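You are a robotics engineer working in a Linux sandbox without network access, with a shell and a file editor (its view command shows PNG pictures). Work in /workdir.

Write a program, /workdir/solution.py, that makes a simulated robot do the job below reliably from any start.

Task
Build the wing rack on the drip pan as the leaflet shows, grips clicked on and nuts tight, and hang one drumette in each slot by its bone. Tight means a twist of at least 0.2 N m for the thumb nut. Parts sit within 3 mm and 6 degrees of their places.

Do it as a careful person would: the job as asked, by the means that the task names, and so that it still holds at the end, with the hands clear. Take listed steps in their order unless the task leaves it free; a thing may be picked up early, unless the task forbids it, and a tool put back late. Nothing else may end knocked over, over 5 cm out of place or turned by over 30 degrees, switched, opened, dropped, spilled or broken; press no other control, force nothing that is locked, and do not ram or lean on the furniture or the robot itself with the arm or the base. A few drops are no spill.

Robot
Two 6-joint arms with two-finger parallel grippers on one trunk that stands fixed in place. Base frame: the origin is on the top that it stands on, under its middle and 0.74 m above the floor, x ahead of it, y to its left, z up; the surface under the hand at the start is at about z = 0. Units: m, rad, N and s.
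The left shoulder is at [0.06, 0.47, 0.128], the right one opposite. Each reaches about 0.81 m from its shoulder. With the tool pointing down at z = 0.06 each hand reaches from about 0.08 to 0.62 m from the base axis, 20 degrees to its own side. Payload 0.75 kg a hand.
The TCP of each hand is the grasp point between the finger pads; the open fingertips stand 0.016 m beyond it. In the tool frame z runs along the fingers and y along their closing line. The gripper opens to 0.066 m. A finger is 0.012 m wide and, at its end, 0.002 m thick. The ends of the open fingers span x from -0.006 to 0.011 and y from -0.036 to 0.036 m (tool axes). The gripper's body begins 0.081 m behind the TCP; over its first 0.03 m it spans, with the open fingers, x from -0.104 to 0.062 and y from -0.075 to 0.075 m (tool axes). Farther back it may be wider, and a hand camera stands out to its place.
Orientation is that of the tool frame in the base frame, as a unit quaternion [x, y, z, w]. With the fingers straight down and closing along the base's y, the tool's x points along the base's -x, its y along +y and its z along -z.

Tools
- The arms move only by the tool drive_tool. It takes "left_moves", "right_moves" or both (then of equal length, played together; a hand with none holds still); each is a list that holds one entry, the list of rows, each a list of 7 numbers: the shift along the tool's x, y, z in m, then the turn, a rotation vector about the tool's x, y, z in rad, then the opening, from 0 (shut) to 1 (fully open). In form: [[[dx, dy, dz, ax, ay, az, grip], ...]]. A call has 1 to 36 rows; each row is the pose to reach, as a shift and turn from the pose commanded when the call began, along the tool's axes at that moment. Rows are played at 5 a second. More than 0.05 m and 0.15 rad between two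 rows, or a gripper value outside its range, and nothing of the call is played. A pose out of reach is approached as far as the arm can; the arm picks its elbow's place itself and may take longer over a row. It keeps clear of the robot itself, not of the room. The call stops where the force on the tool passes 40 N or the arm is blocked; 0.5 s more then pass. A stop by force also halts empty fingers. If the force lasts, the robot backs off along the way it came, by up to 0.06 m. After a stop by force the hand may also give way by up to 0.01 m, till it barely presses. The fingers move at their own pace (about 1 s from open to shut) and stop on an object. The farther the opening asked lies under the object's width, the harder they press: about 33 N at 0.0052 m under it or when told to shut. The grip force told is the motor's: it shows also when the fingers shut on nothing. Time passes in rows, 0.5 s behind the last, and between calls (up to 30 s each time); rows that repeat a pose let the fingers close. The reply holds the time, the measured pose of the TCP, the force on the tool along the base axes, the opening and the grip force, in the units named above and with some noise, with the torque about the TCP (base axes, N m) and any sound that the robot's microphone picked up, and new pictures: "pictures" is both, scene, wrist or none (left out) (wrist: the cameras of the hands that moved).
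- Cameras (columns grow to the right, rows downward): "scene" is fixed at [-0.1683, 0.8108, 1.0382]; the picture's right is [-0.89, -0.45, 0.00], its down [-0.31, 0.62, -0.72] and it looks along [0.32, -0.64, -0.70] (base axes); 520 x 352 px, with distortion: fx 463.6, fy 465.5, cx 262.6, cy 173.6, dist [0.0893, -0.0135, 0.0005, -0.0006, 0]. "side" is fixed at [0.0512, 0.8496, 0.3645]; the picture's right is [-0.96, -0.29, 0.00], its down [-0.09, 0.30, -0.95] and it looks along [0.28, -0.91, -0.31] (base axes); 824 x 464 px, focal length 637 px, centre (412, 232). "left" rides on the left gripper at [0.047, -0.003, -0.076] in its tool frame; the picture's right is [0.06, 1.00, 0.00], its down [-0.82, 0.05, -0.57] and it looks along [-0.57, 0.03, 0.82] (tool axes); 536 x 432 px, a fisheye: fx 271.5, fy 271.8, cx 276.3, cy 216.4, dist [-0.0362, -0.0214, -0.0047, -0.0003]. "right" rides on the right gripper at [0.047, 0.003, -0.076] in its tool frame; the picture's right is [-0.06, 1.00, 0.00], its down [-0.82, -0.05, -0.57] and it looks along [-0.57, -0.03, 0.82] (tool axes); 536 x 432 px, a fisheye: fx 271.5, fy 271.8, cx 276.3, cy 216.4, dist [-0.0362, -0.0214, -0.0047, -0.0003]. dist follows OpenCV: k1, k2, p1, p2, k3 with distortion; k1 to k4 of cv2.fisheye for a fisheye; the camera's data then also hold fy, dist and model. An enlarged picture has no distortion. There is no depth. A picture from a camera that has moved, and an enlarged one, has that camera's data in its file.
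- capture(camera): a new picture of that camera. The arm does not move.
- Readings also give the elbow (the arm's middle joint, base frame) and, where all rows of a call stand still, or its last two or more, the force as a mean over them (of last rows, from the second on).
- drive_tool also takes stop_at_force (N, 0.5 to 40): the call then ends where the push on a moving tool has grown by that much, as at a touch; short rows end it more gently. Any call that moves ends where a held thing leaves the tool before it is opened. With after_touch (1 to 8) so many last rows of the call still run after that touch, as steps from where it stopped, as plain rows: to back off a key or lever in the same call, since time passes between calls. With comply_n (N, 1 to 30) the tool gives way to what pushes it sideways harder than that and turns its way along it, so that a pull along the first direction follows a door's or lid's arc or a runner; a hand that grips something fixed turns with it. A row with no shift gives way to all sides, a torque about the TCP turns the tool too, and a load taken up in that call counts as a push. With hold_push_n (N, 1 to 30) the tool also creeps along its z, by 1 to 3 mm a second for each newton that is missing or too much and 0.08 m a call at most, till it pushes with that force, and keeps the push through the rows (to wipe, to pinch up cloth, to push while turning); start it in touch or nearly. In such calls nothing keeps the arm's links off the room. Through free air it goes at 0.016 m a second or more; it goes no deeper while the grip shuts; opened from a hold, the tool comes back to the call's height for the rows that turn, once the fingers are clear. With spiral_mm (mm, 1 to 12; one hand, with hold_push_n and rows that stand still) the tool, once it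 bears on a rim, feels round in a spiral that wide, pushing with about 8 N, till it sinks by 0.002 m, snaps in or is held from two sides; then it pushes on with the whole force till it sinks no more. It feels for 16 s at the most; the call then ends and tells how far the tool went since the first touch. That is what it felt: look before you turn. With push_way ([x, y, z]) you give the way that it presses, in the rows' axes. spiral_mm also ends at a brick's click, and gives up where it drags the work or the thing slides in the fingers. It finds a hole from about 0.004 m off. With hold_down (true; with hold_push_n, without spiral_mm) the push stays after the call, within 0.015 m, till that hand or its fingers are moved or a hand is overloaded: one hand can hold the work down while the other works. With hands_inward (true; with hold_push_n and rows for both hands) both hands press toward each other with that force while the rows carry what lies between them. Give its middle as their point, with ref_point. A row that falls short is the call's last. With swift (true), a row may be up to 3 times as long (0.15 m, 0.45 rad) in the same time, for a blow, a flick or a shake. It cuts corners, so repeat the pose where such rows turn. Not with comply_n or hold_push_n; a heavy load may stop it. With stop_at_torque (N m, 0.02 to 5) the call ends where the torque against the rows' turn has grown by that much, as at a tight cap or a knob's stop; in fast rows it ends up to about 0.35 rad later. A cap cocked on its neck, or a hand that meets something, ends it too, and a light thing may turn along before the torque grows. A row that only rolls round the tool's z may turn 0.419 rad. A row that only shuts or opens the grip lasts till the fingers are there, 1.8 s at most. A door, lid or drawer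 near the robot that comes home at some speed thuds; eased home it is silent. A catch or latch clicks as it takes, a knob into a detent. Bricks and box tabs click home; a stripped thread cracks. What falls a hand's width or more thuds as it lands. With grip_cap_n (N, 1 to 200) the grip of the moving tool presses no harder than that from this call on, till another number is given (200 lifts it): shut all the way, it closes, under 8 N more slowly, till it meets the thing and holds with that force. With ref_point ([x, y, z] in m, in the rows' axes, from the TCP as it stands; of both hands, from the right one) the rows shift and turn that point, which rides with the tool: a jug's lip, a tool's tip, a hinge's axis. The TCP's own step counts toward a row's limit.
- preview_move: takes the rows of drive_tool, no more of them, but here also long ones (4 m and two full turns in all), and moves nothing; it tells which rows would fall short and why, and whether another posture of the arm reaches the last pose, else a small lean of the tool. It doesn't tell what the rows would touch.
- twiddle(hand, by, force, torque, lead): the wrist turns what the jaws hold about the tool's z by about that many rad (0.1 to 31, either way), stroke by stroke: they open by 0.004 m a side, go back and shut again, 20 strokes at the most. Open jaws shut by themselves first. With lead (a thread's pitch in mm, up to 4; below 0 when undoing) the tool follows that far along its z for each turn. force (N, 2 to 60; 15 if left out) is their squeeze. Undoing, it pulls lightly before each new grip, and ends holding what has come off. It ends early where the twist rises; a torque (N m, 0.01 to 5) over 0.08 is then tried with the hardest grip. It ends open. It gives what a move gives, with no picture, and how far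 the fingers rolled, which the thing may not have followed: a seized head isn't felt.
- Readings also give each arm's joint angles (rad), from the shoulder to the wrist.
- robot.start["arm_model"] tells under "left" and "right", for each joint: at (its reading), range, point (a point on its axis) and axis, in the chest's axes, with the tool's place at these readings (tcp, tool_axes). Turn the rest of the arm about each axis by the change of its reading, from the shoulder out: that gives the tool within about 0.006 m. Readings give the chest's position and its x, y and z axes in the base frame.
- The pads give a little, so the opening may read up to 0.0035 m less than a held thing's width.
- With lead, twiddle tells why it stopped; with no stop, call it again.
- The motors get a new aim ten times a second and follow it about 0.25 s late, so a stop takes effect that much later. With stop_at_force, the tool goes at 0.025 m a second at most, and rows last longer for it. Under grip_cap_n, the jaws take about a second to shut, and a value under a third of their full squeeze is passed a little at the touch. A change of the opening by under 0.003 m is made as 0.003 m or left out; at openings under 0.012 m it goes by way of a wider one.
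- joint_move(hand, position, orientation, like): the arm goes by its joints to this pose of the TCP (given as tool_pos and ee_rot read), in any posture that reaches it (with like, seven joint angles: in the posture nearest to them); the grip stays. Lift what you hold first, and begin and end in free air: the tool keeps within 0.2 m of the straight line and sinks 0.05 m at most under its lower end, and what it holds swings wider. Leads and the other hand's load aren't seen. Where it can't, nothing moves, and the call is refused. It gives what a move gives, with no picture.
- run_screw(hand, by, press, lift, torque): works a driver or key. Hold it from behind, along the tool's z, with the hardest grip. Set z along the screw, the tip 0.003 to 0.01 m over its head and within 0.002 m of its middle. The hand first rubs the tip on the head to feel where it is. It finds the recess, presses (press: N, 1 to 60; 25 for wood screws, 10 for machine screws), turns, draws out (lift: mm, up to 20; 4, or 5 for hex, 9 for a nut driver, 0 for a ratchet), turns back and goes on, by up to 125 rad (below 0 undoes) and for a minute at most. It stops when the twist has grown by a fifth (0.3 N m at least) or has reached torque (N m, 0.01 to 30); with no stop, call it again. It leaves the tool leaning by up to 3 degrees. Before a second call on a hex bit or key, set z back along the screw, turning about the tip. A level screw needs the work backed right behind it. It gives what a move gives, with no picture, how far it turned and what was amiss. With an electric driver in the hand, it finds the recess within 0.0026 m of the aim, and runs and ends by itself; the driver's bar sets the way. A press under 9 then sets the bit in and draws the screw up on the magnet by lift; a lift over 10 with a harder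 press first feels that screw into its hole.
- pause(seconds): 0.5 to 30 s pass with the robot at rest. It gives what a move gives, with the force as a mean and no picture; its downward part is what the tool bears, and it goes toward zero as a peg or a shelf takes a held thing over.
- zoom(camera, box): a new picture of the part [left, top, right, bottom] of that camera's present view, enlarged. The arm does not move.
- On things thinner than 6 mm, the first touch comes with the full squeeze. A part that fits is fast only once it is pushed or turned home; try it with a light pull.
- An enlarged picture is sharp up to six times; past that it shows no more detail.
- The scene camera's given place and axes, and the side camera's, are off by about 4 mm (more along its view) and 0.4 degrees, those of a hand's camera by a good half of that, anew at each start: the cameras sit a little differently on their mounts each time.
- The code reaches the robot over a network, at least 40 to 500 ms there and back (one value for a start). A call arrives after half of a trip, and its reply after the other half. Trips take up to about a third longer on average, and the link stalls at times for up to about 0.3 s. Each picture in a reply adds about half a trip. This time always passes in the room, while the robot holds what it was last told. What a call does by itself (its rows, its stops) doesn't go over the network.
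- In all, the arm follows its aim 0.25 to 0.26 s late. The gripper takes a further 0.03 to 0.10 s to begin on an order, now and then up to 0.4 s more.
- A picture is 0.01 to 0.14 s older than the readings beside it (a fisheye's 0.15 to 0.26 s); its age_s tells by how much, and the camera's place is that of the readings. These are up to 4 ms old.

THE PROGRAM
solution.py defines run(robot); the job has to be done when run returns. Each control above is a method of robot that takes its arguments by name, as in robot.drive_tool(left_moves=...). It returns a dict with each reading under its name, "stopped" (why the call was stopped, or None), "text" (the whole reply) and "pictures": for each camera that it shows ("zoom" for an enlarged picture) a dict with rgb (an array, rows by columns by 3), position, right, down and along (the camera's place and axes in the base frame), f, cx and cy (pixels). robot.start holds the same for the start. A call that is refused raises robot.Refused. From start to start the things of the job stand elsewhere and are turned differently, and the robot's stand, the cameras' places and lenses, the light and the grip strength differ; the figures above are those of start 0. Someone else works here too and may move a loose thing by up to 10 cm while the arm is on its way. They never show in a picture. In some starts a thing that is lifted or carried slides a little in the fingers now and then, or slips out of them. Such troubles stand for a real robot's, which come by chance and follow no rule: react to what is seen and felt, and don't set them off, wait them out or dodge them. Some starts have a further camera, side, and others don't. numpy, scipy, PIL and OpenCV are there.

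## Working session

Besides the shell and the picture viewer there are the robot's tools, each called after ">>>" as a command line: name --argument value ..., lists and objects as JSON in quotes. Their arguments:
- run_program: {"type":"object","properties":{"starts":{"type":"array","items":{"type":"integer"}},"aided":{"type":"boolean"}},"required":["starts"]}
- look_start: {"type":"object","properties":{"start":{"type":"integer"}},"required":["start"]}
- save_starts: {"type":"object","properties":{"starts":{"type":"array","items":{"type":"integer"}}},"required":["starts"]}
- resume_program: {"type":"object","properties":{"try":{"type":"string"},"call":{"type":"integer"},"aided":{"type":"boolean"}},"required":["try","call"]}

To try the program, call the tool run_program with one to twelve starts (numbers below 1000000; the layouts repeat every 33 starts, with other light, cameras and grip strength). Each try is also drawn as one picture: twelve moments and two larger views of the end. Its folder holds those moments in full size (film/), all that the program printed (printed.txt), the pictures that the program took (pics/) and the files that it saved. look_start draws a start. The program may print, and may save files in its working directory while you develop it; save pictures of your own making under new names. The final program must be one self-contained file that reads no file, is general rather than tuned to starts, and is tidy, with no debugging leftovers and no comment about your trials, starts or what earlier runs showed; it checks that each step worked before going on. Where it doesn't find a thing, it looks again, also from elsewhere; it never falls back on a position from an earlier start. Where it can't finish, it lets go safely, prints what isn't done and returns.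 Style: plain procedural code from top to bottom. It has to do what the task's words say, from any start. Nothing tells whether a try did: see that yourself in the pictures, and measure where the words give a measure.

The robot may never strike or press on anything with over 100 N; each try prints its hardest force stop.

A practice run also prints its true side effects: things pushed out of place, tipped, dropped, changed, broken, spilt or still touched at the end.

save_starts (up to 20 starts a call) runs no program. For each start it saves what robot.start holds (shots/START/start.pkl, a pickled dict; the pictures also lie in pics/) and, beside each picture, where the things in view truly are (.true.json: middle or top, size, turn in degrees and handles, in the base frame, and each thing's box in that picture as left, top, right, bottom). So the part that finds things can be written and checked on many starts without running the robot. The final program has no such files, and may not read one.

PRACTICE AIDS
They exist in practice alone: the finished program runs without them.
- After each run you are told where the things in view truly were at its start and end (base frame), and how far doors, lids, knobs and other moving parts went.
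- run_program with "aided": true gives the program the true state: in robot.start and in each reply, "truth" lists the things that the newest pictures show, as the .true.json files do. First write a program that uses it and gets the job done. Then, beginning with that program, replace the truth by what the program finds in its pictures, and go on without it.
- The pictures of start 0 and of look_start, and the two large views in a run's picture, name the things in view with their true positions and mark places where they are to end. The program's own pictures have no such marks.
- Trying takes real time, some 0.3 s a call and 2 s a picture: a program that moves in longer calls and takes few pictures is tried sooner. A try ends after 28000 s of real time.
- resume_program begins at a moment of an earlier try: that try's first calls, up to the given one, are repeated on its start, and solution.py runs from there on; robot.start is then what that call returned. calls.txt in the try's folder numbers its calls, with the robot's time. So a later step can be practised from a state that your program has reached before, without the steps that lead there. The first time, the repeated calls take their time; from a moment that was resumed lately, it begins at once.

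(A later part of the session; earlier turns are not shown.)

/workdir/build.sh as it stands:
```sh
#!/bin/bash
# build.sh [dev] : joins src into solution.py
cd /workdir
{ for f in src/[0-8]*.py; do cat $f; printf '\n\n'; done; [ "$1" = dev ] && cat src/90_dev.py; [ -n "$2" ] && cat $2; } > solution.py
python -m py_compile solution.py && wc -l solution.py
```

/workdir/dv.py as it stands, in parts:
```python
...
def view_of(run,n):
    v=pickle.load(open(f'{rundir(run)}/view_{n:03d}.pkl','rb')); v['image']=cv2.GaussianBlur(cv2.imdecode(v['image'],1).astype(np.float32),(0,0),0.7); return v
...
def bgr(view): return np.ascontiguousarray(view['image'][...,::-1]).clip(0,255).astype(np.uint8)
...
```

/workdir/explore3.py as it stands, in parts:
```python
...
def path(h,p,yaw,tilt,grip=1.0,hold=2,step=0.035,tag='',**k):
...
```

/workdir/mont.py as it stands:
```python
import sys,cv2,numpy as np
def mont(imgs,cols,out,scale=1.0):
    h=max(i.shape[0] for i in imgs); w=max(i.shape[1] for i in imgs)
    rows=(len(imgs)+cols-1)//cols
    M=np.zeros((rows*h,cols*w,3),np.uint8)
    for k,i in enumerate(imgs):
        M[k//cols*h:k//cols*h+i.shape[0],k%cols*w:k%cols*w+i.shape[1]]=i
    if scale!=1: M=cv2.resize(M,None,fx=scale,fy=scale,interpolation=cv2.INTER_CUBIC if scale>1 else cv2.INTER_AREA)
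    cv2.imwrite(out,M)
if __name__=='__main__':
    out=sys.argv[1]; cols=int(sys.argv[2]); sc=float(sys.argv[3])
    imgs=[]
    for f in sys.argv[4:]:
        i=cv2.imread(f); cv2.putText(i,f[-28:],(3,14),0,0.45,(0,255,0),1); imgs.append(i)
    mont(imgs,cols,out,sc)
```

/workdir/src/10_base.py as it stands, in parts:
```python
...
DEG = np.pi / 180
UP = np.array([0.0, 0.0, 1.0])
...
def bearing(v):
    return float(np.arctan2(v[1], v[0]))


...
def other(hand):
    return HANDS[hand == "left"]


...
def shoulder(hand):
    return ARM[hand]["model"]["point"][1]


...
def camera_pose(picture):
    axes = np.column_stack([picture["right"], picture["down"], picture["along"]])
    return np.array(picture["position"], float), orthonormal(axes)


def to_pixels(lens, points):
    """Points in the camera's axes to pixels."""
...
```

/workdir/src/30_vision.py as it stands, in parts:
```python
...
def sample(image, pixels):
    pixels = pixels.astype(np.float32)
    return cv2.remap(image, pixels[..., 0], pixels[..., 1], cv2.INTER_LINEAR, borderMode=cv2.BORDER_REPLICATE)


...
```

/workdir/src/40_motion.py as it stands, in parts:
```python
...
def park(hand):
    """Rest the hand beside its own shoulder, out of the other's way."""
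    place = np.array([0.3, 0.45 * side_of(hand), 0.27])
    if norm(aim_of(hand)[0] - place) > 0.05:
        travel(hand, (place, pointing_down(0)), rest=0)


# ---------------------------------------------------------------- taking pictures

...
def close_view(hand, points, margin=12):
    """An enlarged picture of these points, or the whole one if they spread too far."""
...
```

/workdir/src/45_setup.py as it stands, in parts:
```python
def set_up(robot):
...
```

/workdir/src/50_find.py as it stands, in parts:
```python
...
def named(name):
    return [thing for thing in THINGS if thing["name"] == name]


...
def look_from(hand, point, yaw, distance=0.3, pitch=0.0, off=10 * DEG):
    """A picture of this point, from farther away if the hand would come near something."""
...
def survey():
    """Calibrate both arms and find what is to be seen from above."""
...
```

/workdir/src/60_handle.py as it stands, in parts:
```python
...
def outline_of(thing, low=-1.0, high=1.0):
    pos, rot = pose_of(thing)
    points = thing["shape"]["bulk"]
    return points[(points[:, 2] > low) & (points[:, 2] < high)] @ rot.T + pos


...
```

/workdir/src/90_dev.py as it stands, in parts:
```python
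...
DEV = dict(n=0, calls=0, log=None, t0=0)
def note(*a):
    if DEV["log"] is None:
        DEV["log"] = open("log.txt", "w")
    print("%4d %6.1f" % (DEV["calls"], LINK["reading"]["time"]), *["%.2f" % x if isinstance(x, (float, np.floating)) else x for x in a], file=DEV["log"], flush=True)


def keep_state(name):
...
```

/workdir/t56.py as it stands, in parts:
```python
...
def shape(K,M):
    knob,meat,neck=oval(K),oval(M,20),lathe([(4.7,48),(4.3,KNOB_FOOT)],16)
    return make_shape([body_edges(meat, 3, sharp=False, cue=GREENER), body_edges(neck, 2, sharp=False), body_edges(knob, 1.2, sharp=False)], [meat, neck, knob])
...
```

>>> run_program --starts '[66,67,68,69,70,71,72,73,74,75,76,77]'

```text
start 66: the program ran to its end; ended at 166 s after 86 calls; force stops 0; side effects: none; picture: runs/032_start66/film.png
truly, at the start (base frame, m): drip pan middle [0.373, -0.04, 0.019], turned -90.0 degrees; steam cup middle [0.094, -0.151, 0.014], turned -116.0 degrees; rack post middle [0.416, -0.235, 0.07], turned -93.0 degrees; rack post middle [0.504, -0.239, 0.07], turned -93.0 degrees; slotted rack plate middle [0.321, 0.145, 0.03], turned -90.0 degrees; glazed drumette middle [0.192, 0.358, 0.047], turned 104.0 degrees; glazed drumette middle [0.207, 0.298, 0.047], turned 171.0 degrees; glazed drumette middle [0.256, 0.374, 0.047], turned -122.0 degrees; glazed drumette middle [0.272, 0.314, 0.047], turned -55.0 degrees; glazed drumette middle [0.321, 0.391, 0.047], turned 12.0 degrees; glazed drumette middle [0.336, 0.331, 0.047], turned 79.0 degrees; glazed drumette middle [0.285, -0.424, 0.047], turned 144.0 degrees; glazed drumette middle [0.309, -0.482, 0.047], turned -149.0 degrees; glazed drumette middle [0.346, -0.4, 0.047],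 turned -82.0 degrees; glazed drumette middle [0.371, -0.456, 0.047], turned -15.0 degrees; glazed drumette middle [0.407, -0.373, 0.047], turned 52.0 degrees
truly, at the end (base frame, m): drip pan middle [0.373, -0.04, 0.019], turned -90.0 degrees; steam cup middle [0.094, -0.151, 0.014], turned -116.0 degrees; rack post middle [0.416, -0.235, 0.07], turned -93.0 degrees; rack post middle [0.504, -0.239, 0.07], turned -93.0 degrees; slotted rack plate middle [0.321, 0.145, 0.03], turned -90.0 degrees; glazed drumette middle [0.192, 0.358, 0.047], turned 104.0 degrees; glazed drumette middle [0.207, 0.298, 0.047], turned 171.0 degrees; glazed drumette middle [0.256, 0.374, 0.047], turned -122.0 degrees; glazed drumette middle [0.272, 0.314, 0.047], turned -55.0 degrees; glazed drumette middle [0.321, 0.391, 0.047], turned 12.0 degrees; glazed drumette middle [0.336, 0.331, 0.047], turned 79.0 degrees; glazed drumette middle [0.285, -0.424, 0.047], turned 144.0 degrees; glazed drumette middle [0.309, -0.482, 0.047], turned -149.0 degrees; glazed drumette middle [0.346, -0.4, 0.047], turned -82.0 degrees; glazed drumette middle [0.371, -0.456, 0.047], turned -15.0 degrees; glazed drumette middle [0.407, -0.373, 0.047], turned 52.0 degrees

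start 67: the program did not end by itself; ended at 121 s after 62 calls; force stops 0; side effects: none; picture: runs/032_start67/film.png
truly, at the start (base frame, m): drip pan middle [0.324, -0.033, 0.019], turned -90.0 degrees; steam cup middle [0.161, -0.364, 0.014], turned -89.0 degrees; rack post middle [0.361, -0.226, 0.07], turned -92.0 degrees; rack post middle [0.449, -0.229, 0.07], turned -92.0 degrees; slotted rack plate middle [0.281, 0.165, 0.03], turned -91.0 degrees; glazed drumette middle [0.243, 0.361, 0.047], turned 105.0 degrees; glazed drumette middle [0.258, 0.301, 0.047], turned 172.0 degrees; glazed drumette middle [0.307, 0.377, 0.047], turned -121.0 degrees; glazed drumette middle [0.323, 0.317, 0.047], turned -54.0 degrees; glazed drumette middle [0.371, 0.394, 0.047], turned 13.0 degrees; glazed drumette middle [0.387, 0.335, 0.047], turned 80.0 degrees; glazed drumette middle [0.284, -0.4, 0.047], turned 119.0 degrees; glazed drumette middle [0.282, -0.463, 0.047], turned -174.0 degrees; glazed drumette middle [0.35, -0.404, 0.047], turned -107.0 degrees; glazed drumette middle [0.348, -0.465, 0.047], turned -40.0 degrees; glazed drumette middle [0.417, -0.405, 0.047], turned 27.0 degrees
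truly, at the end (base frame, m): drip pan middle [0.324, -0.033, 0.019], turned -90.0 degrees; steam cup middle [0.161, -0.364, 0.014], turned -89.0 degrees; rack post middle [0.361, -0.226, 0.07], turned -92.0 degrees; rack post middle [0.449, -0.229, 0.07], turned -92.0 degrees; slotted rack plate middle [0.281, 0.165, 0.03], turned -91.0 degrees; glazed drumette middle [0.243, 0.361, 0.047], turned 105.0 degrees; glazed drumette middle [0.258, 0.301, 0.047], turned 172.0 degrees; glazed drumette middle [0.307, 0.377, 0.047], turned -121.0 degrees; glazed drumette middle [0.323, 0.317, 0.047], turned -54.0 degrees; glazed drumette middle [0.371, 0.394, 0.047], turned 13.0 degrees; glazed drumette middle [0.387, 0.335, 0.047], turned 80.0 degrees; glazed drumette middle [0.284, -0.4, 0.047], turned 119.0 degrees; glazed drumette middle [0.282, -0.463, 0.047], turned -174.0 degrees; glazed drumette middle [0.35, -0.404, 0.047], turned -107.0 degrees; glazed drumette middle [0.348, -0.465, 0.047], turned -40.0 degrees; glazed drumette middle [0.417, -0.405, 0.047], turned 27.0 degrees

start 68: the program did not end by itself; ended at 106 s after 62 calls; force stops 0; side effects: none; picture: runs/032_start68/film.png
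truly, at the start (base frame, m): drip pan middle [0.373, 0.01, 0.019], turned -90.0 degrees; steam cup middle [0.182, -0.161, 0.018], turned -54.0 degrees; rack post middle [0.394, -0.184, 0.07], turned -86.0 degrees; rack post middle [0.482, -0.178, 0.07], turned -86.0 degrees; slotted rack plate middle [0.327, 0.213, 0.03], turned -90.0 degrees; glazed drumette middle [0.307, 0.398, 0.047], turned 100.0 degrees; glazed drumette middle [0.318, 0.336, 0.047], turned 167.0 degrees; glazed drumette middle [0.372, 0.408, 0.047], turned -126.0 degrees; glazed drumette middle [0.383, 0.347, 0.047], turned -59.0 degrees; glazed drumette middle [0.438, 0.42, 0.047], turned 8.0 degrees; glazed drumette middle [0.448, 0.36, 0.047], turned 75.0 degrees; glazed drumette middle [0.242, -0.325, 0.047], turned 116.0 degrees; glazed drumette middle [0.236, -0.388, 0.047], turned -177.0 degrees; glazed drumette middle [0.308, -0.332, 0.047], turned -110.0 degrees; glazed drumette middle [0.303, -0.394, 0.047], turned -43.0 degrees; glazed drumette middle [0.374, -0.337, 0.047], turned 24.0 degrees
truly, at the end (base frame, m): drip pan middle [0.373, 0.01, 0.019], turned -90.0 degrees; steam cup middle [0.182, -0.161, 0.018], turned -54.0 degrees; rack post middle [0.394, -0.184, 0.07], turned -86.0 degrees; rack post middle [0.482, -0.178, 0.07], turned -86.0 degrees; slotted rack plate middle [0.327, 0.213, 0.03], turned -90.0 degrees; glazed drumette middle [0.307, 0.398, 0.047], turned 100.0 degrees; glazed drumette middle [0.318, 0.336, 0.047], turned 167.0 degrees; glazed drumette middle [0.372, 0.408, 0.047], turned -126.0 degrees; glazed drumette middle [0.383, 0.347, 0.047], turned -59.0 degrees; glazed drumette middle [0.438, 0.42, 0.047], turned 8.0 degrees; glazed drumette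 middle [0.448, 0.36, 0.047], turned 75.0 degrees; glazed drumette middle [0.242, -0.325, 0.047], turned 116.0 degrees; glazed drumette middle [0.236, -0.388, 0.047], turned -177.0 degrees; glazed drumette middle [0.308, -0.332, 0.047], turned -110.0 degrees; glazed drumette middle [0.303, -0.394, 0.047], turned -43.0 degrees; glazed drumette middle [0.374, -0.337, 0.047], turned 24.0 degrees

start 69: the program ran to its end; ended at 192 s after 86 calls; force stops 0; side effects: none; picture: runs/032_start69/film.png
truly, at the start (base frame, m): drip pan middle [0.292, 0.058, 0.019], turned -95.0 degrees; steam cup middle [0.001, -0.153, 0.014], turned 80.0 degrees; rack post middle [0.363, -0.135, 0.07], turned -90.0 degrees; rack post middle [0.451, -0.135, 0.07], turned -90.0 degrees; slotted rack plate middle [0.323, 0.255, 0.03], turned -90.0 degrees; glazed drumette middle [0.217, 0.465, 0.047], turned 79.0 degrees; glazed drumette middle [0.205, 0.404, 0.047], turned 146.0 degrees; glazed drumette middle [0.282, 0.452, 0.047], turned -147.0 degrees; glazed drumette middle [0.271, 0.391, 0.047], turned -80.0 degrees; glazed drumette middle [0.348, 0.44, 0.047], turned -13.0 degrees; glazed drumette middle [0.336, 0.38, 0.047], turned 54.0 degrees; glazed drumette middle [0.222, -0.258, 0.047], turned 121.0 degrees; glazed drumette middle [0.222, -0.321, 0.047], turned -172.0 degrees; glazed drumette middle [0.288, -0.259, 0.047], turned -105.0 degrees; glazed drumette middle [0.289, -0.321, 0.047], turned -38.0 degrees; glazed drumette middle [0.355, -0.259, 0.047], turned 29.0 degrees
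truly, at the end (base frame, m): drip pan middle [0.292, 0.058, 0.019], turned -95.0 degrees; steam cup middle [0.001, -0.153, 0.014], turned 80.0 degrees; rack post middle [0.363, -0.135, 0.07], turned -90.0 degrees; rack post middle [0.451, -0.135, 0.07], turned -90.0 degrees; slotted rack plate middle [0.323, 0.255, 0.03], turned -90.0 degrees; glazed drumette middle [0.217, 0.465, 0.047], turned 79.0 degrees; glazed drumette middle [0.205, 0.404, 0.047], turned 146.0 degrees; glazed drumette middle [0.282, 0.452, 0.047], turned -147.0 degrees; glazed drumette middle [0.271, 0.391, 0.047], turned -80.0 degrees; glazed drumette middle [0.348, 0.44, 0.047], turned -13.0 degrees; glazed drumette middle [0.336, 0.38, 0.047], turned 54.0 degrees; glazed drumette middle [0.222, -0.258, 0.047], turned 121.0 degrees; glazed drumette middle [0.222, -0.321, 0.047], turned -172.0 degrees; glazed drumette middle [0.288, -0.259, 0.047], turned -105.0 degrees; glazed drumette middle [0.289, -0.321, 0.047], turned -38.0 degrees; glazed drumette middle [0.355, -0.259, 0.047], turned 29.0 degrees

start 70: the program ran to its end; ended at 189 s after 86 calls; force stops 0; side effects: none; picture: runs/032_start70/film.png
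truly, at the start (base frame, m): drip pan middle [0.373, 0.06, 0.019], turned -90.0 degrees; steam cup middle [0.355, -0.467, 0.014], turned -63.0 degrees; rack post middle [0.364, -0.141, 0.07], turned -90.0 degrees; rack post middle [0.452, -0.141, 0.07], turned -90.0 degrees; slotted rack plate middle [0.362, 0.247, 0.03], turned -90.0 degrees; glazed drumette middle [0.227, 0.467, 0.047], turned 77.0 degrees; glazed drumette middle [0.212, 0.406, 0.047], turned 144.0 degrees; glazed drumette middle [0.29, 0.452, 0.047], turned -149.0 degrees; glazed drumette middle [0.277, 0.391, 0.047], turned -82.0 degrees; glazed drumette middle [0.356, 0.438, 0.047], turned -15.0 degrees; glazed drumette middle [0.342, 0.378, 0.047], turned 52.0 degrees; glazed drumette middle [0.248, -0.262, 0.047], turned 124.0 degrees; glazed drumette middle [0.251, -0.324, 0.047], turned -169.0 degrees; glazed drumette middle [0.314, -0.26, 0.047], turned -102.0 degrees; glazed drumette middle [0.318, -0.321, 0.047], turned -35.0 degrees; glazed drumette middle [0.381, -0.256, 0.047], turned 32.0 degrees
truly, at the end (base frame, m): drip pan middle [0.373, 0.06, 0.019], turned -90.0 degrees; steam cup middle [0.355, -0.467, 0.014], turned -63.0 degrees; rack post middle [0.364, -0.141, 0.07], turned -90.0 degrees; rack post middle [0.452, -0.141, 0.07], turned -90.0 degrees; slotted rack plate middle [0.362, 0.247, 0.03], turned -90.0 degrees; glazed drumette middle [0.227, 0.467, 0.047], turned 77.0 degrees; glazed drumette middle [0.212, 0.406, 0.047], turned 144.0 degrees; glazed drumette middle [0.29, 0.452, 0.047], turned -149.0 degrees; glazed drumette middle [0.277, 0.391, 0.047], turned -82.0 degrees; glazed drumette middle [0.356, 0.438, 0.047], turned -15.0 degrees; glazed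 drumette middle [0.342, 0.378, 0.047], turned 52.0 degrees; glazed drumette middle [0.248, -0.262, 0.047], turned 124.0 degrees; glazed drumette middle [0.251, -0.324, 0.047], turned -169.0 degrees; glazed drumette middle [0.314, -0.26, 0.047], turned -102.0 degrees; glazed drumette middle [0.318, -0.321, 0.047], turned -35.0 degrees; glazed drumette middle [0.381, -0.256, 0.047], turned 32.0 degrees

start 71: the program ran to its end; ended at 175 s after 86 calls; force stops 0; side effects: none; picture: runs/032_start71/film.png
truly, at the start (base frame, m): drip pan middle [0.316, 0.069, 0.019], turned -92.0 degrees; steam cup middle [0.108, 0.036, 0.014], turned 60.0 degrees; rack post middle [0.34, -0.16, 0.07], turned -83.0 degrees; rack post middle [0.427, -0.149, 0.07], turned -83.0 degrees; slotted rack plate middle [0.323, 0.255, 0.03], turned -90.0 degrees; glazed drumette middle [0.33, 0.499, 0.047], turned 64.0 degrees; glazed drumette middle [0.302, 0.444, 0.047], turned 131.0 degrees; glazed drumette middle [0.389, 0.47, 0.047], turned -162.0 degrees; glazed drumette middle [0.362, 0.414, 0.047], turned -95.0 degrees; glazed drumette middle [0.449, 0.441, 0.047], turned -28.0 degrees; glazed drumette middle [0.422, 0.386, 0.047], turned 39.0 degrees; glazed drumette middle [0.26, -0.303, 0.047], turned 125.0 degrees; glazed drumette middle [0.264, -0.365, 0.047], turned -168.0 degrees; glazed drumette middle [0.326, -0.299, 0.047], turned -101.0 degrees; glazed drumette middle [0.331, -0.361, 0.047], turned -34.0 degrees; glazed drumette middle [0.392, -0.294, 0.047], turned 33.0 degrees
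truly, at the end (base frame, m): drip pan middle [0.316, 0.069, 0.019], turned -92.0 degrees; steam cup middle [0.108, 0.036, 0.014], turned 60.0 degrees; rack post middle [0.34, -0.16, 0.07], turned -83.0 degrees; rack post middle [0.427, -0.149, 0.07], turned -83.0 degrees; slotted rack plate middle [0.323, 0.255, 0.03], turned -90.0 degrees; glazed drumette middle [0.33, 0.499, 0.047], turned 64.0 degrees; glazed drumette middle [0.302, 0.444, 0.047], turned 131.0 degrees; glazed drumette middle [0.389, 0.47, 0.047], turned -162.0 degrees; glazed drumette middle [0.362, 0.414, 0.047], turned -95.0 degrees; glazed drumette middle [0.449, 0.441, 0.047], turned -28.0 degrees; glazed drumette middle [0.422, 0.386, 0.047], turned 39.0 degrees; glazed drumette middle [0.26, -0.303, 0.047], turned 125.0 degrees; glazed drumette middle [0.264, -0.365, 0.047], turned -168.0 degrees; glazed drumette middle [0.326, -0.299, 0.047], turned -101.0 degrees; glazed drumette middle [0.331, -0.361, 0.047], turned -34.0 degrees; glazed drumette middle [0.392, -0.294, 0.047], turned 33.0 degrees

start 72: the program ran to its end; ended at 174 s after 86 calls; force stops 0; side effects: none; picture: runs/032_start72/film.png
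truly, at the start (base frame, m): drip pan middle [0.324, 0.069, 0.019], turned -92.0 degrees; steam cup middle [0.094, -0.205, 0.014], turned 147.0 degrees; rack post middle [0.413, -0.135, 0.07], turned -90.0 degrees; rack post middle [0.501, -0.135, 0.07], turned -90.0 degrees; slotted rack plate middle [0.36, 0.279, 0.03], turned -90.0 degrees; glazed drumette middle [0.245, 0.467, 0.047], turned 97.0 degrees; glazed drumette middle [0.252, 0.405, 0.047], turned 164.0 degrees; glazed drumette middle [0.31, 0.474, 0.047], turned -129.0 degrees; glazed drumette middle [0.318, 0.412, 0.047], turned -62.0 degrees; glazed drumette middle [0.376, 0.482, 0.047], turned 5.0 degrees; glazed drumette middle [0.383, 0.421, 0.047], turned 72.0 degrees; glazed drumette middle [0.282, -0.257, 0.047], turned 119.0 degrees; glazed drumette middle [0.279, -0.319, 0.047], turned -174.0 degrees; glazed drumette middle [0.348, -0.26, 0.047], turned -107.0 degrees; glazed drumette middle [0.346, -0.322, 0.047], turned -40.0 degrees; glazed drumette middle [0.415, -0.262, 0.047], turned 27.0 degrees
truly, at the end (base frame, m): drip pan middle [0.324, 0.069, 0.019], turned -92.0 degrees; steam cup middle [0.094, -0.205, 0.014], turned 147.0 degrees; rack post middle [0.413, -0.135, 0.07], turned -90.0 degrees; rack post middle [0.501, -0.135, 0.07], turned -90.0 degrees; slotted rack plate middle [0.36, 0.279, 0.03], turned -90.0 degrees; glazed drumette middle [0.245, 0.467, 0.047], turned 97.0 degrees; glazed drumette middle [0.252, 0.405, 0.047], turned 164.0 degrees; glazed drumette middle [0.31, 0.474, 0.047], turned -129.0 degrees; glazed drumette middle [0.318, 0.412, 0.047], turned -62.0 degrees; glazed drumette middle [0.376, 0.482, 0.047], turned 5.0 degrees; glazed drumette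 middle [0.383, 0.421, 0.047], turned 72.0 degrees; glazed drumette middle [0.282, -0.257, 0.047], turned 119.0 degrees; glazed drumette middle [0.279, -0.319, 0.047], turned -174.0 degrees; glazed drumette middle [0.348, -0.26, 0.047], turned -107.0 degrees; glazed drumette middle [0.346, -0.322, 0.047], turned -40.0 degrees; glazed drumette middle [0.415, -0.262, 0.047], turned 27.0 degrees

start 73: the program ran to its end; ended at 180 s after 86 calls; force stops 0; side effects: none; picture: runs/032_start73/film.png
truly, at the start (base frame, m): drip pan middle [0.373, 0.06, 0.019], turned -90.0 degrees; steam cup middle [0.13, -0.154, 0.014], turned -155.0 degrees; rack post middle [0.413, -0.135, 0.07], turned -90.0 degrees; rack post middle [0.501, -0.135, 0.07], turned -90.0 degrees; slotted rack plate middle [0.344, 0.263, 0.03], turned -86.0 degrees; glazed drumette middle [0.326, 0.454, 0.047], turned 108.0 degrees; glazed drumette middle [0.344, 0.395, 0.047], turned 175.0 degrees; glazed drumette middle [0.388, 0.473, 0.047], turned -118.0 degrees; glazed drumette middle [0.408, 0.414, 0.047], turned -51.0 degrees; glazed drumette middle [0.452, 0.494, 0.047], turned 16.0 degrees; glazed drumette middle [0.47, 0.435, 0.047], turned 83.0 degrees; glazed drumette middle [0.153, -0.274, 0.047], turned 123.0 degrees; glazed drumette middle [0.155, -0.337, 0.047], turned -170.0 degrees; glazed drumette middle [0.22, -0.273, 0.047], turned -103.0 degrees; glazed drumette middle [0.222, -0.335, 0.047], turned -36.0 degrees; glazed drumette middle [0.286, -0.27, 0.047], turned 31.0 degrees
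truly, at the end (base frame, m): drip pan middle [0.373, 0.06, 0.019], turned -90.0 degrees; steam cup middle [0.13, -0.154, 0.014], turned -155.0 degrees; rack post middle [0.413, -0.135, 0.07], turned -90.0 degrees; rack post middle [0.501, -0.135, 0.07], turned -90.0 degrees; slotted rack plate middle [0.344, 0.263, 0.03], turned -86.0 degrees; glazed drumette middle [0.326, 0.454, 0.047], turned 108.0 degrees; glazed drumette middle [0.344, 0.395, 0.047], turned 175.0 degrees; glazed drumette middle [0.388, 0.473, 0.047], turned -118.0 degrees; glazed drumette middle [0.408, 0.414, 0.047], turned -51.0 degrees; glazed drumette middle [0.452, 0.494, 0.047], turned 16.0 degrees; glazed drumette middle [0.47, 0.435, 0.047], turned 83.0 degrees; glazed drumette middle [0.153, -0.274, 0.047], turned 123.0 degrees; glazed drumette middle [0.155, -0.337, 0.047], turned -170.0 degrees; glazed drumette middle [0.22, -0.273, 0.047], turned -103.0 degrees; glazed drumette middle [0.222, -0.335, 0.047], turned -36.0 degrees; glazed drumette middle [0.286, -0.27, 0.047], turned 31.0 degrees

start 74: the program ran to its end; ended at 165 s after 86 calls; force stops 0; side effects: none; picture: runs/032_start74/film.png
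truly, at the start (base frame, m): drip pan middle [0.373, -0.04, 0.019], turned -90.0 degrees; steam cup middle [0.136, -0.046, 0.014], turned -18.0 degrees; rack post middle [0.39, -0.246, 0.07], turned -89.0 degrees; rack post middle [0.478, -0.245, 0.07], turned -89.0 degrees; slotted rack plate middle [0.375, 0.152, 0.03], turned -90.0 degrees; glazed drumette middle [0.363, 0.34, 0.047], turned 117.0 degrees; glazed drumette middle [0.39, 0.284, 0.047], turned -176.0 degrees; glazed drumette middle [0.422, 0.368, 0.047], turned -109.0 degrees; glazed drumette middle [0.45, 0.313, 0.047], turned -42.0 degrees; glazed drumette middle [0.482, 0.398, 0.047], turned 25.0 degrees; glazed drumette middle [0.509, 0.343, 0.047], turned 92.0 degrees; glazed drumette middle [0.299, -0.381, 0.047], turned 97.0 degrees; glazed drumette middle [0.274, -0.438, 0.047], turned 164.0 degrees; glazed drumette middle [0.359, -0.408, 0.047], turned -129.0 degrees; glazed drumette middle [0.335, -0.465, 0.047], turned -62.0 degrees; glazed drumette middle [0.42, -0.435, 0.047], turned 5.0 degrees
truly, at the end (base frame, m): drip pan middle [0.373, -0.04, 0.019], turned -90.0 degrees; steam cup middle [0.136, -0.046, 0.014], turned -18.0 degrees; rack post middle [0.39, -0.246, 0.07], turned -89.0 degrees; rack post middle [0.478, -0.245, 0.07], turned -89.0 degrees; slotted rack plate middle [0.375, 0.152, 0.03], turned -90.0 degrees; glazed drumette middle [0.363, 0.34, 0.047], turned 117.0 degrees; glazed drumette middle [0.39, 0.284, 0.047], turned -176.0 degrees; glazed drumette middle [0.422, 0.368, 0.047], turned -109.0 degrees; glazed drumette middle [0.45, 0.313, 0.047], turned -42.0 degrees; glazed drumette middle [0.482, 0.398, 0.047], turned 25.0 degrees; glazed drumette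 middle [0.509, 0.343, 0.047], turned 92.0 degrees; glazed drumette middle [0.299, -0.381, 0.047], turned 97.0 degrees; glazed drumette middle [0.274, -0.438, 0.047], turned 164.0 degrees; glazed drumette middle [0.359, -0.408, 0.047], turned -129.0 degrees; glazed drumette middle [0.335, -0.465, 0.047], turned -62.0 degrees; glazed drumette middle [0.42, -0.435, 0.047], turned 5.0 degrees

start 75: the program ran to its end; ended at 167 s after 86 calls; force stops 0; side effects: none; picture: runs/032_start75/film.png
truly, at the start (base frame, m): drip pan middle [0.264, 0.07, 0.019], turned -89.0 degrees; steam cup middle [0.042, -0.122, 0.014], turned 37.0 degrees; rack post middle [0.313, -0.135, 0.07], turned -90.0 degrees; rack post middle [0.401, -0.135, 0.07], turned -90.0 degrees; slotted rack plate middle [0.271, 0.281, 0.03], turned -89.0 degrees; glazed drumette middle [0.241, 0.505, 0.047], turned 72.0 degrees; glazed drumette middle [0.221, 0.445, 0.047], turned 139.0 degrees; glazed drumette middle [0.303, 0.484, 0.047], turned -154.0 degrees; glazed drumette middle [0.285, 0.424, 0.047], turned -87.0 degrees; glazed drumette middle [0.367, 0.464, 0.047], turned -20.0 degrees; glazed drumette middle [0.348, 0.405, 0.047], turned 47.0 degrees; glazed drumette middle [0.147, -0.258, 0.047], turned 112.0 degrees; glazed drumette middle [0.138, -0.32, 0.047], turned 179.0 degrees; glazed drumette middle [0.213, -0.269, 0.047], turned -114.0 degrees; glazed drumette middle [0.204, -0.33, 0.047], turned -47.0 degrees; glazed drumette middle [0.279, -0.278, 0.047], turned 20.0 degrees
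truly, at the end (base frame, m): drip pan middle [0.264, 0.07, 0.019], turned -89.0 degrees; steam cup middle [0.042, -0.122, 0.014], turned 37.0 degrees; rack post middle [0.313, -0.135, 0.07], turned -90.0 degrees; rack post middle [0.401, -0.135, 0.07], turned -90.0 degrees; slotted rack plate middle [0.271, 0.281, 0.03], turned -89.0 degrees; glazed drumette middle [0.241, 0.505, 0.047], turned 72.0 degrees; glazed drumette middle [0.221, 0.445, 0.047], turned 139.0 degrees; glazed drumette middle [0.303, 0.484, 0.047], turned -154.0 degrees; glazed drumette middle [0.285, 0.424, 0.047], turned -87.0 degrees; glazed drumette middle [0.367, 0.464, 0.047], turned -20.0 degrees; glazed drumette middle [0.348, 0.405, 0.047], turned 47.0 degrees; glazed drumette middle [0.147, -0.258, 0.047], turned 112.0 degrees; glazed drumette middle [0.138, -0.32, 0.047], turned 179.0 degrees; glazed drumette middle [0.213, -0.269, 0.047], turned -114.0 degrees; glazed drumette middle [0.204, -0.33, 0.047], turned -47.0 degrees; glazed drumette middle [0.279, -0.278, 0.047], turned 20.0 degrees

start 76: the program ran to its end; ended at 172 s after 86 calls; force stops 0; side effects: none; picture: runs/032_start76/film.png
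truly, at the start (base frame, m): drip pan middle [0.373, 0.06, 0.019], turned -90.0 degrees; steam cup middle [0.132, 0.086, 0.014], turned -167.0 degrees; rack post middle [0.342, -0.131, 0.07], turned -91.0 degrees; rack post middle [0.43, -0.133, 0.07], turned -91.0 degrees; slotted rack plate middle [0.348, 0.257, 0.03], turned -88.0 degrees; glazed drumette middle [0.223, 0.441, 0.047], turned 101.0 degrees; glazed drumette middle [0.234, 0.379, 0.047], turned 168.0 degrees; glazed drumette middle [0.287, 0.452, 0.047], turned -125.0 degrees; glazed drumette middle [0.299, 0.391, 0.047], turned -58.0 degrees; glazed drumette middle [0.353, 0.464, 0.047], turned 9.0 degrees; glazed drumette middle [0.364, 0.404, 0.047], turned 76.0 degrees; glazed drumette middle [0.289, -0.26, 0.047], turned 106.0 degrees; glazed drumette middle [0.272, -0.32, 0.047], turned 173.0 degrees; glazed drumette middle [0.352, -0.278, 0.047], turned -120.0 degrees; glazed drumette middle [0.337, -0.338, 0.047], turned -53.0 degrees; glazed drumette middle [0.417, -0.295, 0.047], turned 14.0 degrees
truly, at the end (base frame, m): drip pan middle [0.373, 0.06, 0.019], turned -90.0 degrees; steam cup middle [0.132, 0.086, 0.014], turned -167.0 degrees; rack post middle [0.342, -0.131, 0.07], turned -91.0 degrees; rack post middle [0.43, -0.133, 0.07], turned -91.0 degrees; slotted rack plate middle [0.348, 0.257, 0.03], turned -88.0 degrees; glazed drumette middle [0.223, 0.441, 0.047], turned 101.0 degrees; glazed drumette middle [0.234, 0.379, 0.047], turned 168.0 degrees; glazed drumette middle [0.287, 0.452, 0.047], turned -125.0 degrees; glazed drumette middle [0.299, 0.391, 0.047], turned -58.0 degrees; glazed drumette middle [0.353, 0.464, 0.047], turned 9.0 degrees; glazed drumette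 middle [0.364, 0.404, 0.047], turned 76.0 degrees; glazed drumette middle [0.289, -0.26, 0.047], turned 106.0 degrees; glazed drumette middle [0.272, -0.32, 0.047], turned 173.0 degrees; glazed drumette middle [0.352, -0.278, 0.047], turned -120.0 degrees; glazed drumette middle [0.337, -0.338, 0.047], turned -53.0 degrees; glazed drumette middle [0.417, -0.295, 0.047], turned 14.0 degrees

start 77: the program ran to its end; ended at 173 s after 86 calls; force stops 0; side effects: none; picture: runs/032_start77/film.png
truly, at the start (base frame, m): drip pan middle [0.353, -0.038, 0.019], turned -89.0 degrees; steam cup middle [0.207, -0.237, 0.02], turned -29.0 degrees; rack post middle [0.407, -0.231, 0.07], turned -92.0 degrees; rack post middle [0.495, -0.234, 0.07], turned -92.0 degrees; slotted rack plate middle [0.358, 0.156, 0.03], turned -90.0 degrees; glazed drumette middle [0.225, 0.345, 0.047], turned 88.0 degrees; glazed drumette middle [0.222, 0.282, 0.047], turned 155.0 degrees; glazed drumette middle [0.291, 0.341, 0.047], turned -138.0 degrees; glazed drumette middle [0.289, 0.279, 0.047], turned -71.0 degrees; glazed drumette middle [0.358, 0.339, 0.047], turned -4.0 degrees; glazed drumette middle [0.355, 0.277, 0.047], turned 63.0 degrees; glazed drumette middle [0.255, -0.409, 0.047], turned 133.0 degrees; glazed drumette middle [0.267, -0.471, 0.047], turned -160.0 degrees; glazed drumette middle [0.32, -0.397, 0.047], turned -93.0 degrees; glazed drumette middle [0.333, -0.457, 0.047], turned -26.0 degrees; glazed drumette middle [0.385, -0.382, 0.047], turned 41.0 degrees
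truly, at the end (base frame, m): drip pan middle [0.353, -0.038, 0.019], turned -89.0 degrees; steam cup middle [0.207, -0.237, 0.02], turned -29.0 degrees; rack post middle [0.407, -0.231, 0.07], turned -92.0 degrees; rack post middle [0.495, -0.234, 0.07], turned -92.0 degrees; slotted rack plate middle [0.358, 0.156, 0.03], turned -90.0 degrees; glazed drumette middle [0.225, 0.345, 0.047], turned 88.0 degrees; glazed drumette middle [0.222, 0.282, 0.047], turned 155.0 degrees; glazed drumette middle [0.291, 0.341, 0.047], turned -138.0 degrees; glazed drumette middle [0.289, 0.279, 0.047], turned -71.0 degrees; glazed drumette middle [0.358, 0.339, 0.047], turned -4.0 degrees; glazed drumette middle [0.355, 0.277, 0.047], turned 63.0 degrees; glazed drumette middle [0.255, -0.409, 0.047], turned 133.0 degrees; glazed drumette middle [0.267, -0.471, 0.047], turned -160.0 degrees; glazed drumette middle [0.32, -0.397, 0.047], turned -93.0 degrees; glazed drumette middle [0.333, -0.457, 0.047], turned -26.0 degrees; glazed drumette middle [0.385, -0.382, 0.047], turned 41.0 degrees
```

```bash
cd /workdir; for s in 67 68; do ls runs/032_start$s | grep -v -e view_ -e fit -e state_ | tr '\n' ' '; cat runs/032_start$s/printed.txt | tail -3; tail -2 runs/032_start$s/calls.txt | cut -c1-200; tail -2 runs/032_start$s/log.txt | cut -c1-150; done; free -m; nproc; grep -h " end real" runs/032_*/log.txt; du -sh runs; df -h /workdir | tail -1; ls -l --time-style=full-iso runs/032_start67/{view_028.pkl,log.txt} runs/032_start66/{view_028.pkl,state_surveyed.pkl}
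```

```text
calls.txt film film.png log.txt pics printed.txt replies.pkl solution.py 61 118.6 s capture
62 120.6 s drive_tool
  62  120.6 fit 010_43 drumette 0.59 d[ 0.5 -1.8  0.5] r[ 0.5 -0.5  0.6] 
  62  120.6 drumette missing 0 [(array([246.3, 359. ,   4.2]), -1), (array([389.4, 331.6,   4.8]), -4), (array([262.1, 299.7,   5. ]), 0), (array([325
calls.txt film film.png log.txt pics printed.txt replies.pkl solution.py 61 104.7 s capture
62 106.4 s drive_tool
  62  106.4 fit 006_48 nut 0.64 d[-3.4  2.6  1.8] r[-0.5 -0.1  0. ] 
  62  106.4 nut missing 0 [(array([ 443.8, -250.8,    3.8]), 0), (array([ 446.6, -169.9,    6.8]), 0)]
               total        used        free      shared  buff/cache   available
Mem:            3984         353        3514          13         342        3630
Swap:              0           0           0
2
  86  165.6 end real 468.58 cpu 45.38
  86  190.3 end real 457.72 cpu 41.45
  86  187.6 end real 454.93 cpu 42.74
  86  174.7 end real 496.11 cpu 46.77
  86  173.8 end real 478.14 cpu 46.12
  86  179.5 end real 482.01 cpu 46.68
  86  164.6 end real 449.30 cpu 44.83
  86  166.5 end real 472.20 cpu 45.40
  86  171.5 end real 476.80 cpu 46.71
  86  172.9 end real 454.73 cpu 45.44
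2.2G	runs
/dev/vda        252G  3.8G   78G   5% /
-rw-r--r-- 1 agent agent 479122 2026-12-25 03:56:44.654341846 +0000 runs/032_start66/state_surveyed.pkl
-rw-r--r-- 1 agent agent 282060 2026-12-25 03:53:20.873018697 +0000 runs/032_start66/view_028.pkl
-rw-r--r-- 1 agent agent   3590 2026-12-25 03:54:32.186335513 +0000 runs/032_start67/log.txt
-rw-r--r-- 1 agent agent 282739 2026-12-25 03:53:32.644394787 +0000 runs/032_start67/view_028.pkl
```

```bash
cd /workdir && cat > cl.py <<'E'
from dv import *
kind=sys.argv[1]; out=[]
for d in sys.argv[2:]:
    for r in sorted(glob.glob(f'/workdir/runs/{d}*')):
        ns=[int(l.split()[-1]) for l in open(r+'/log.txt') if ' close '+kind in l]
        for n in ns:
            I=bgr(view_of(os.path.basename(r),n)); s=160/max(I.shape[:2]); I=cv2.resize(I,None,fx=s,fy=s,interpolation=cv2.INTER_AREA)
            I=(255*(I/255.)**0.6).astype(np.uint8)
            cv2.putText(I,str(int(r.split('start')[-1])%33),(3,14),0,0.5,(255,255,0),1); out.append(I)
mont(out,8,'v/b.png',1.0)
E
python cl.py nut 032
```

```text
(no output)
```

View /workdir/v/b.png

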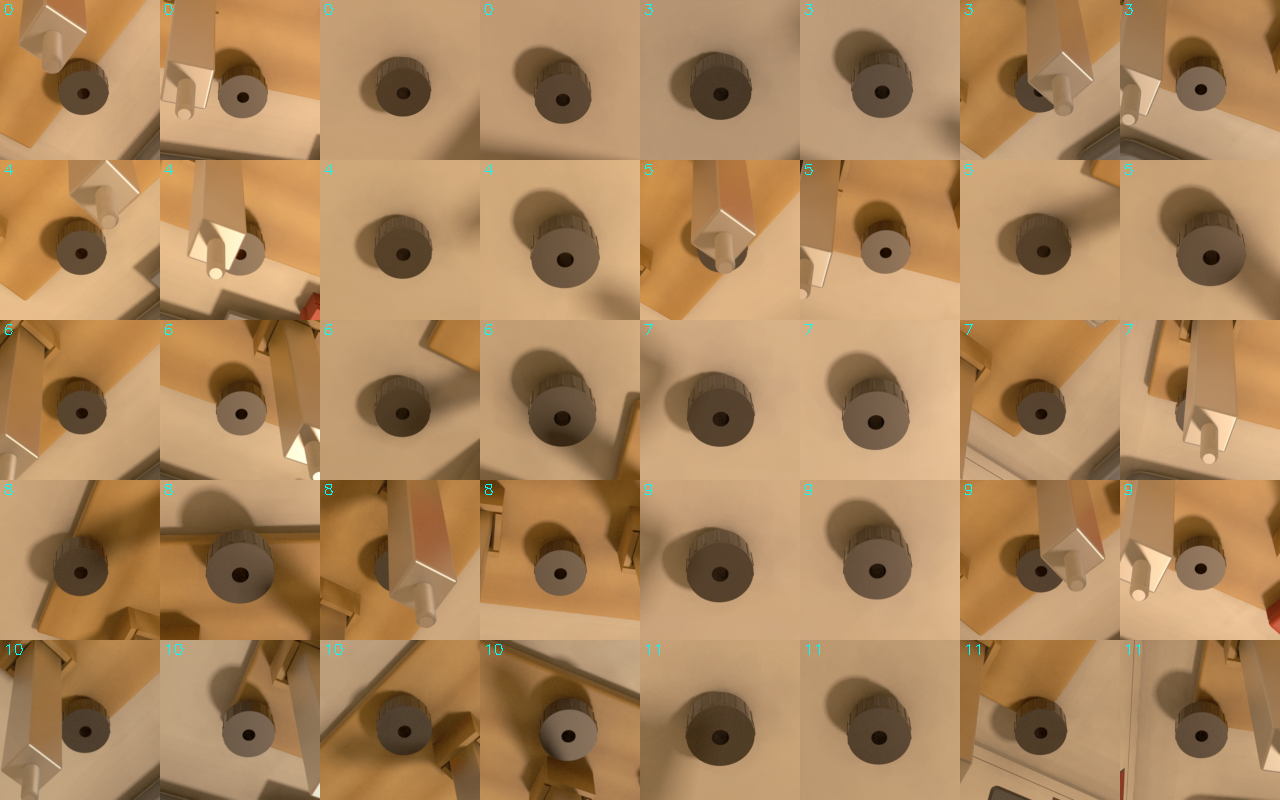

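```bash
cd /workdir && python - <<'E'
from dv import *
out=[];zs=[]
for k in range(33):
    s=pickle.load(open(f'shots/{k}/start.pkl','rb'))
    T=json.load(open(f'shots/{k}/pics/000_scene.true.json')); T=T if isinstance(T,list) else T.get('things',T)
    posts=[t['middle'] for t in T if 'post' in t['name']]; cup=[t for t in T if 'cup' in t['name']]
    zs.append((k,[round(c['middle'][2]*1000) for c in cup]))
    if k<12 and k not in (1,2): continue
    p=s['pictures']['right']; pos,rot=camera_pose(p); c=np.mean(posts,0)*[1,1,0]+[0.04,0,0.01]
    g=np.stack(np.meshgrid(np.linspace(0.13,-0.13,260),np.linspace(0.14,-0.1,240)),-1)
    P=c+np.dstack([g[...,1],g[...,0],0*g[...,0]])
    I=sample(p['rgb'],to_pixels(p,(P-pos)@rot))[...,::-1]; I=np.ascontiguousarray((255*(I/255.)**0.7).astype(np.uint8))
    cv2.putText(I,str(k),(3,16),0,0.6,(255,255,0),2); out.append(I)
print([z for z in zs if z[1]!=[14]])
mont(out,6,'v/b.png',1.0)
E
```

```text
Traceback (most recent call last):
  File "<stdin>", line 6, in <module>
KeyError: 'middle'
```

View /workdir/v/b.png

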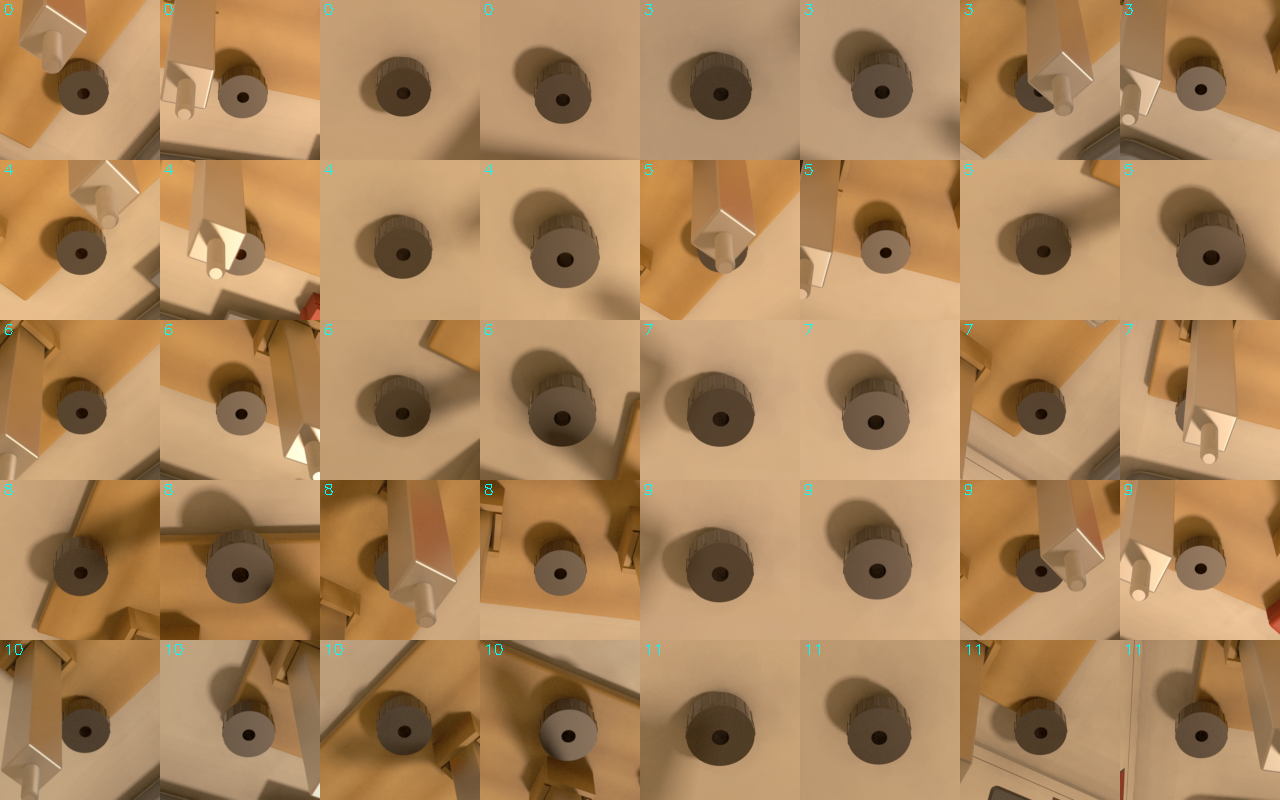

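```bash
cd /workdir && head -c 420 shots/1/pics/000_scene.true.json; echo; python - <<'E'
from dv import *
out=[];zs=[]
for k in range(33):
    s=pickle.load(open(f'shots/{k}/start.pkl','rb'))
    T=json.load(open(f'shots/{k}/pics/000_scene.true.json')); T=T if isinstance(T,list) else T.get('things',T)
    key=[a for a in T[0] if a.startswith(('middle','pos','cent'))][0]
    posts=[t[key] for t in T if 'post' in t['name']]; cup=[t for t in T if 'cup' in t['name']]
    zs.append((k,[round(c[key][2]*1000) for c in cup]))
    if k<12 and k not in (1,2) or not posts: continue
    p=s['pictures']['right']; pos,rot=camera_pose(p); c=np.mean(posts,0)*[1,1,0]+[0.04,0,0.01]
    g=np.stack(np.meshgrid(np.linspace(0.13,-0.13,240),np.linspace(0.14,-0.1,220)),-1)
    P=c+np.dstack([g[...,1],g[...,0],0*g[...,0]])
    I=sample(p['rgb'],to_pixels(p,(P-pos)@rot))[...,::-1]; I=np.ascontiguousarray((255*(I/255.)**0.7).astype(np.uint8))
    cv2.putText(I,str(k),(3,16),0,0.6,(255,255,0),2); out.append(I)
print([z for z in zs if z[1]!=[14]])
mont(out,6,'v/c.png',1.0)
E
```

```text
{"time_s": 0.0, "things": [{"name": "drip pan", "centre": [0.324, -0.033, 0.019], "size": [0.216, 0.31, 0.038], "yaw": -90.0, "tilt": 0, "foot_top_z": [0.0, 0.038], "box": [199, 174, 288, 229]}, {"name": "steam cup", "centre": [0.161, -0.364, 0.014], "size": [0.045, 0.045, 0.028], "yaw": -89.0, "tilt": 0, "foot_top_z": [0.0, 0.028], "box": [308, 151, 320, 163]}, {"name": "rack post", "centre": [0.361, -0.226, 0.07], 
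[(2, [18]), (11, [20])]
```

View /workdir/v/c.png

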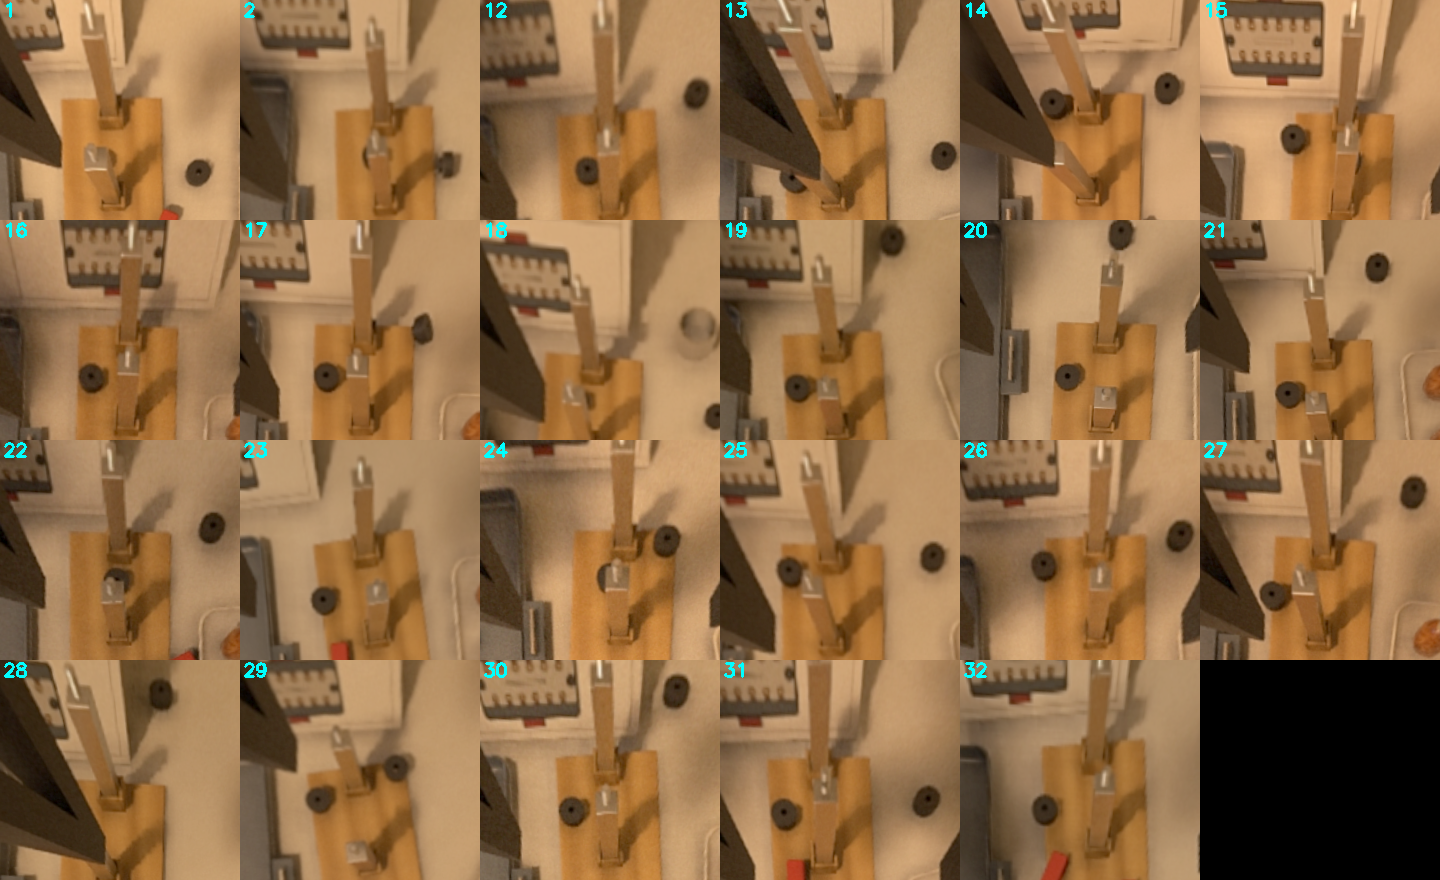

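```bash
cd /workdir && cat > x.py <<'E'
def _run(robot):
    import resource
    set_up(robot)
    survey()
    keep_state("surveyed")
    note("rss", resource.getrusage(resource.RUSAGE_SELF).ru_maxrss / 1000)
    for thing in named("grip") + named("nut") + named("cup"):
        pos = thing["value"][0] + 0.01 * UP
        hand = "right" if pos[1] < 0.05 else "left"
        park(other(hand))
        yaw = bearing(pos - shoulder(hand))
        for swing in (0, 1.2):
            look_from(hand, pos, yaw + swing, 0.15, 10 * DEG, 20 * DEG)
            close_view(hand, outline_of(thing), 25)
            note("close", thing["name"], DEV["n"])
E
./build.sh dev x.py
```

```text
1988 solution.py
```

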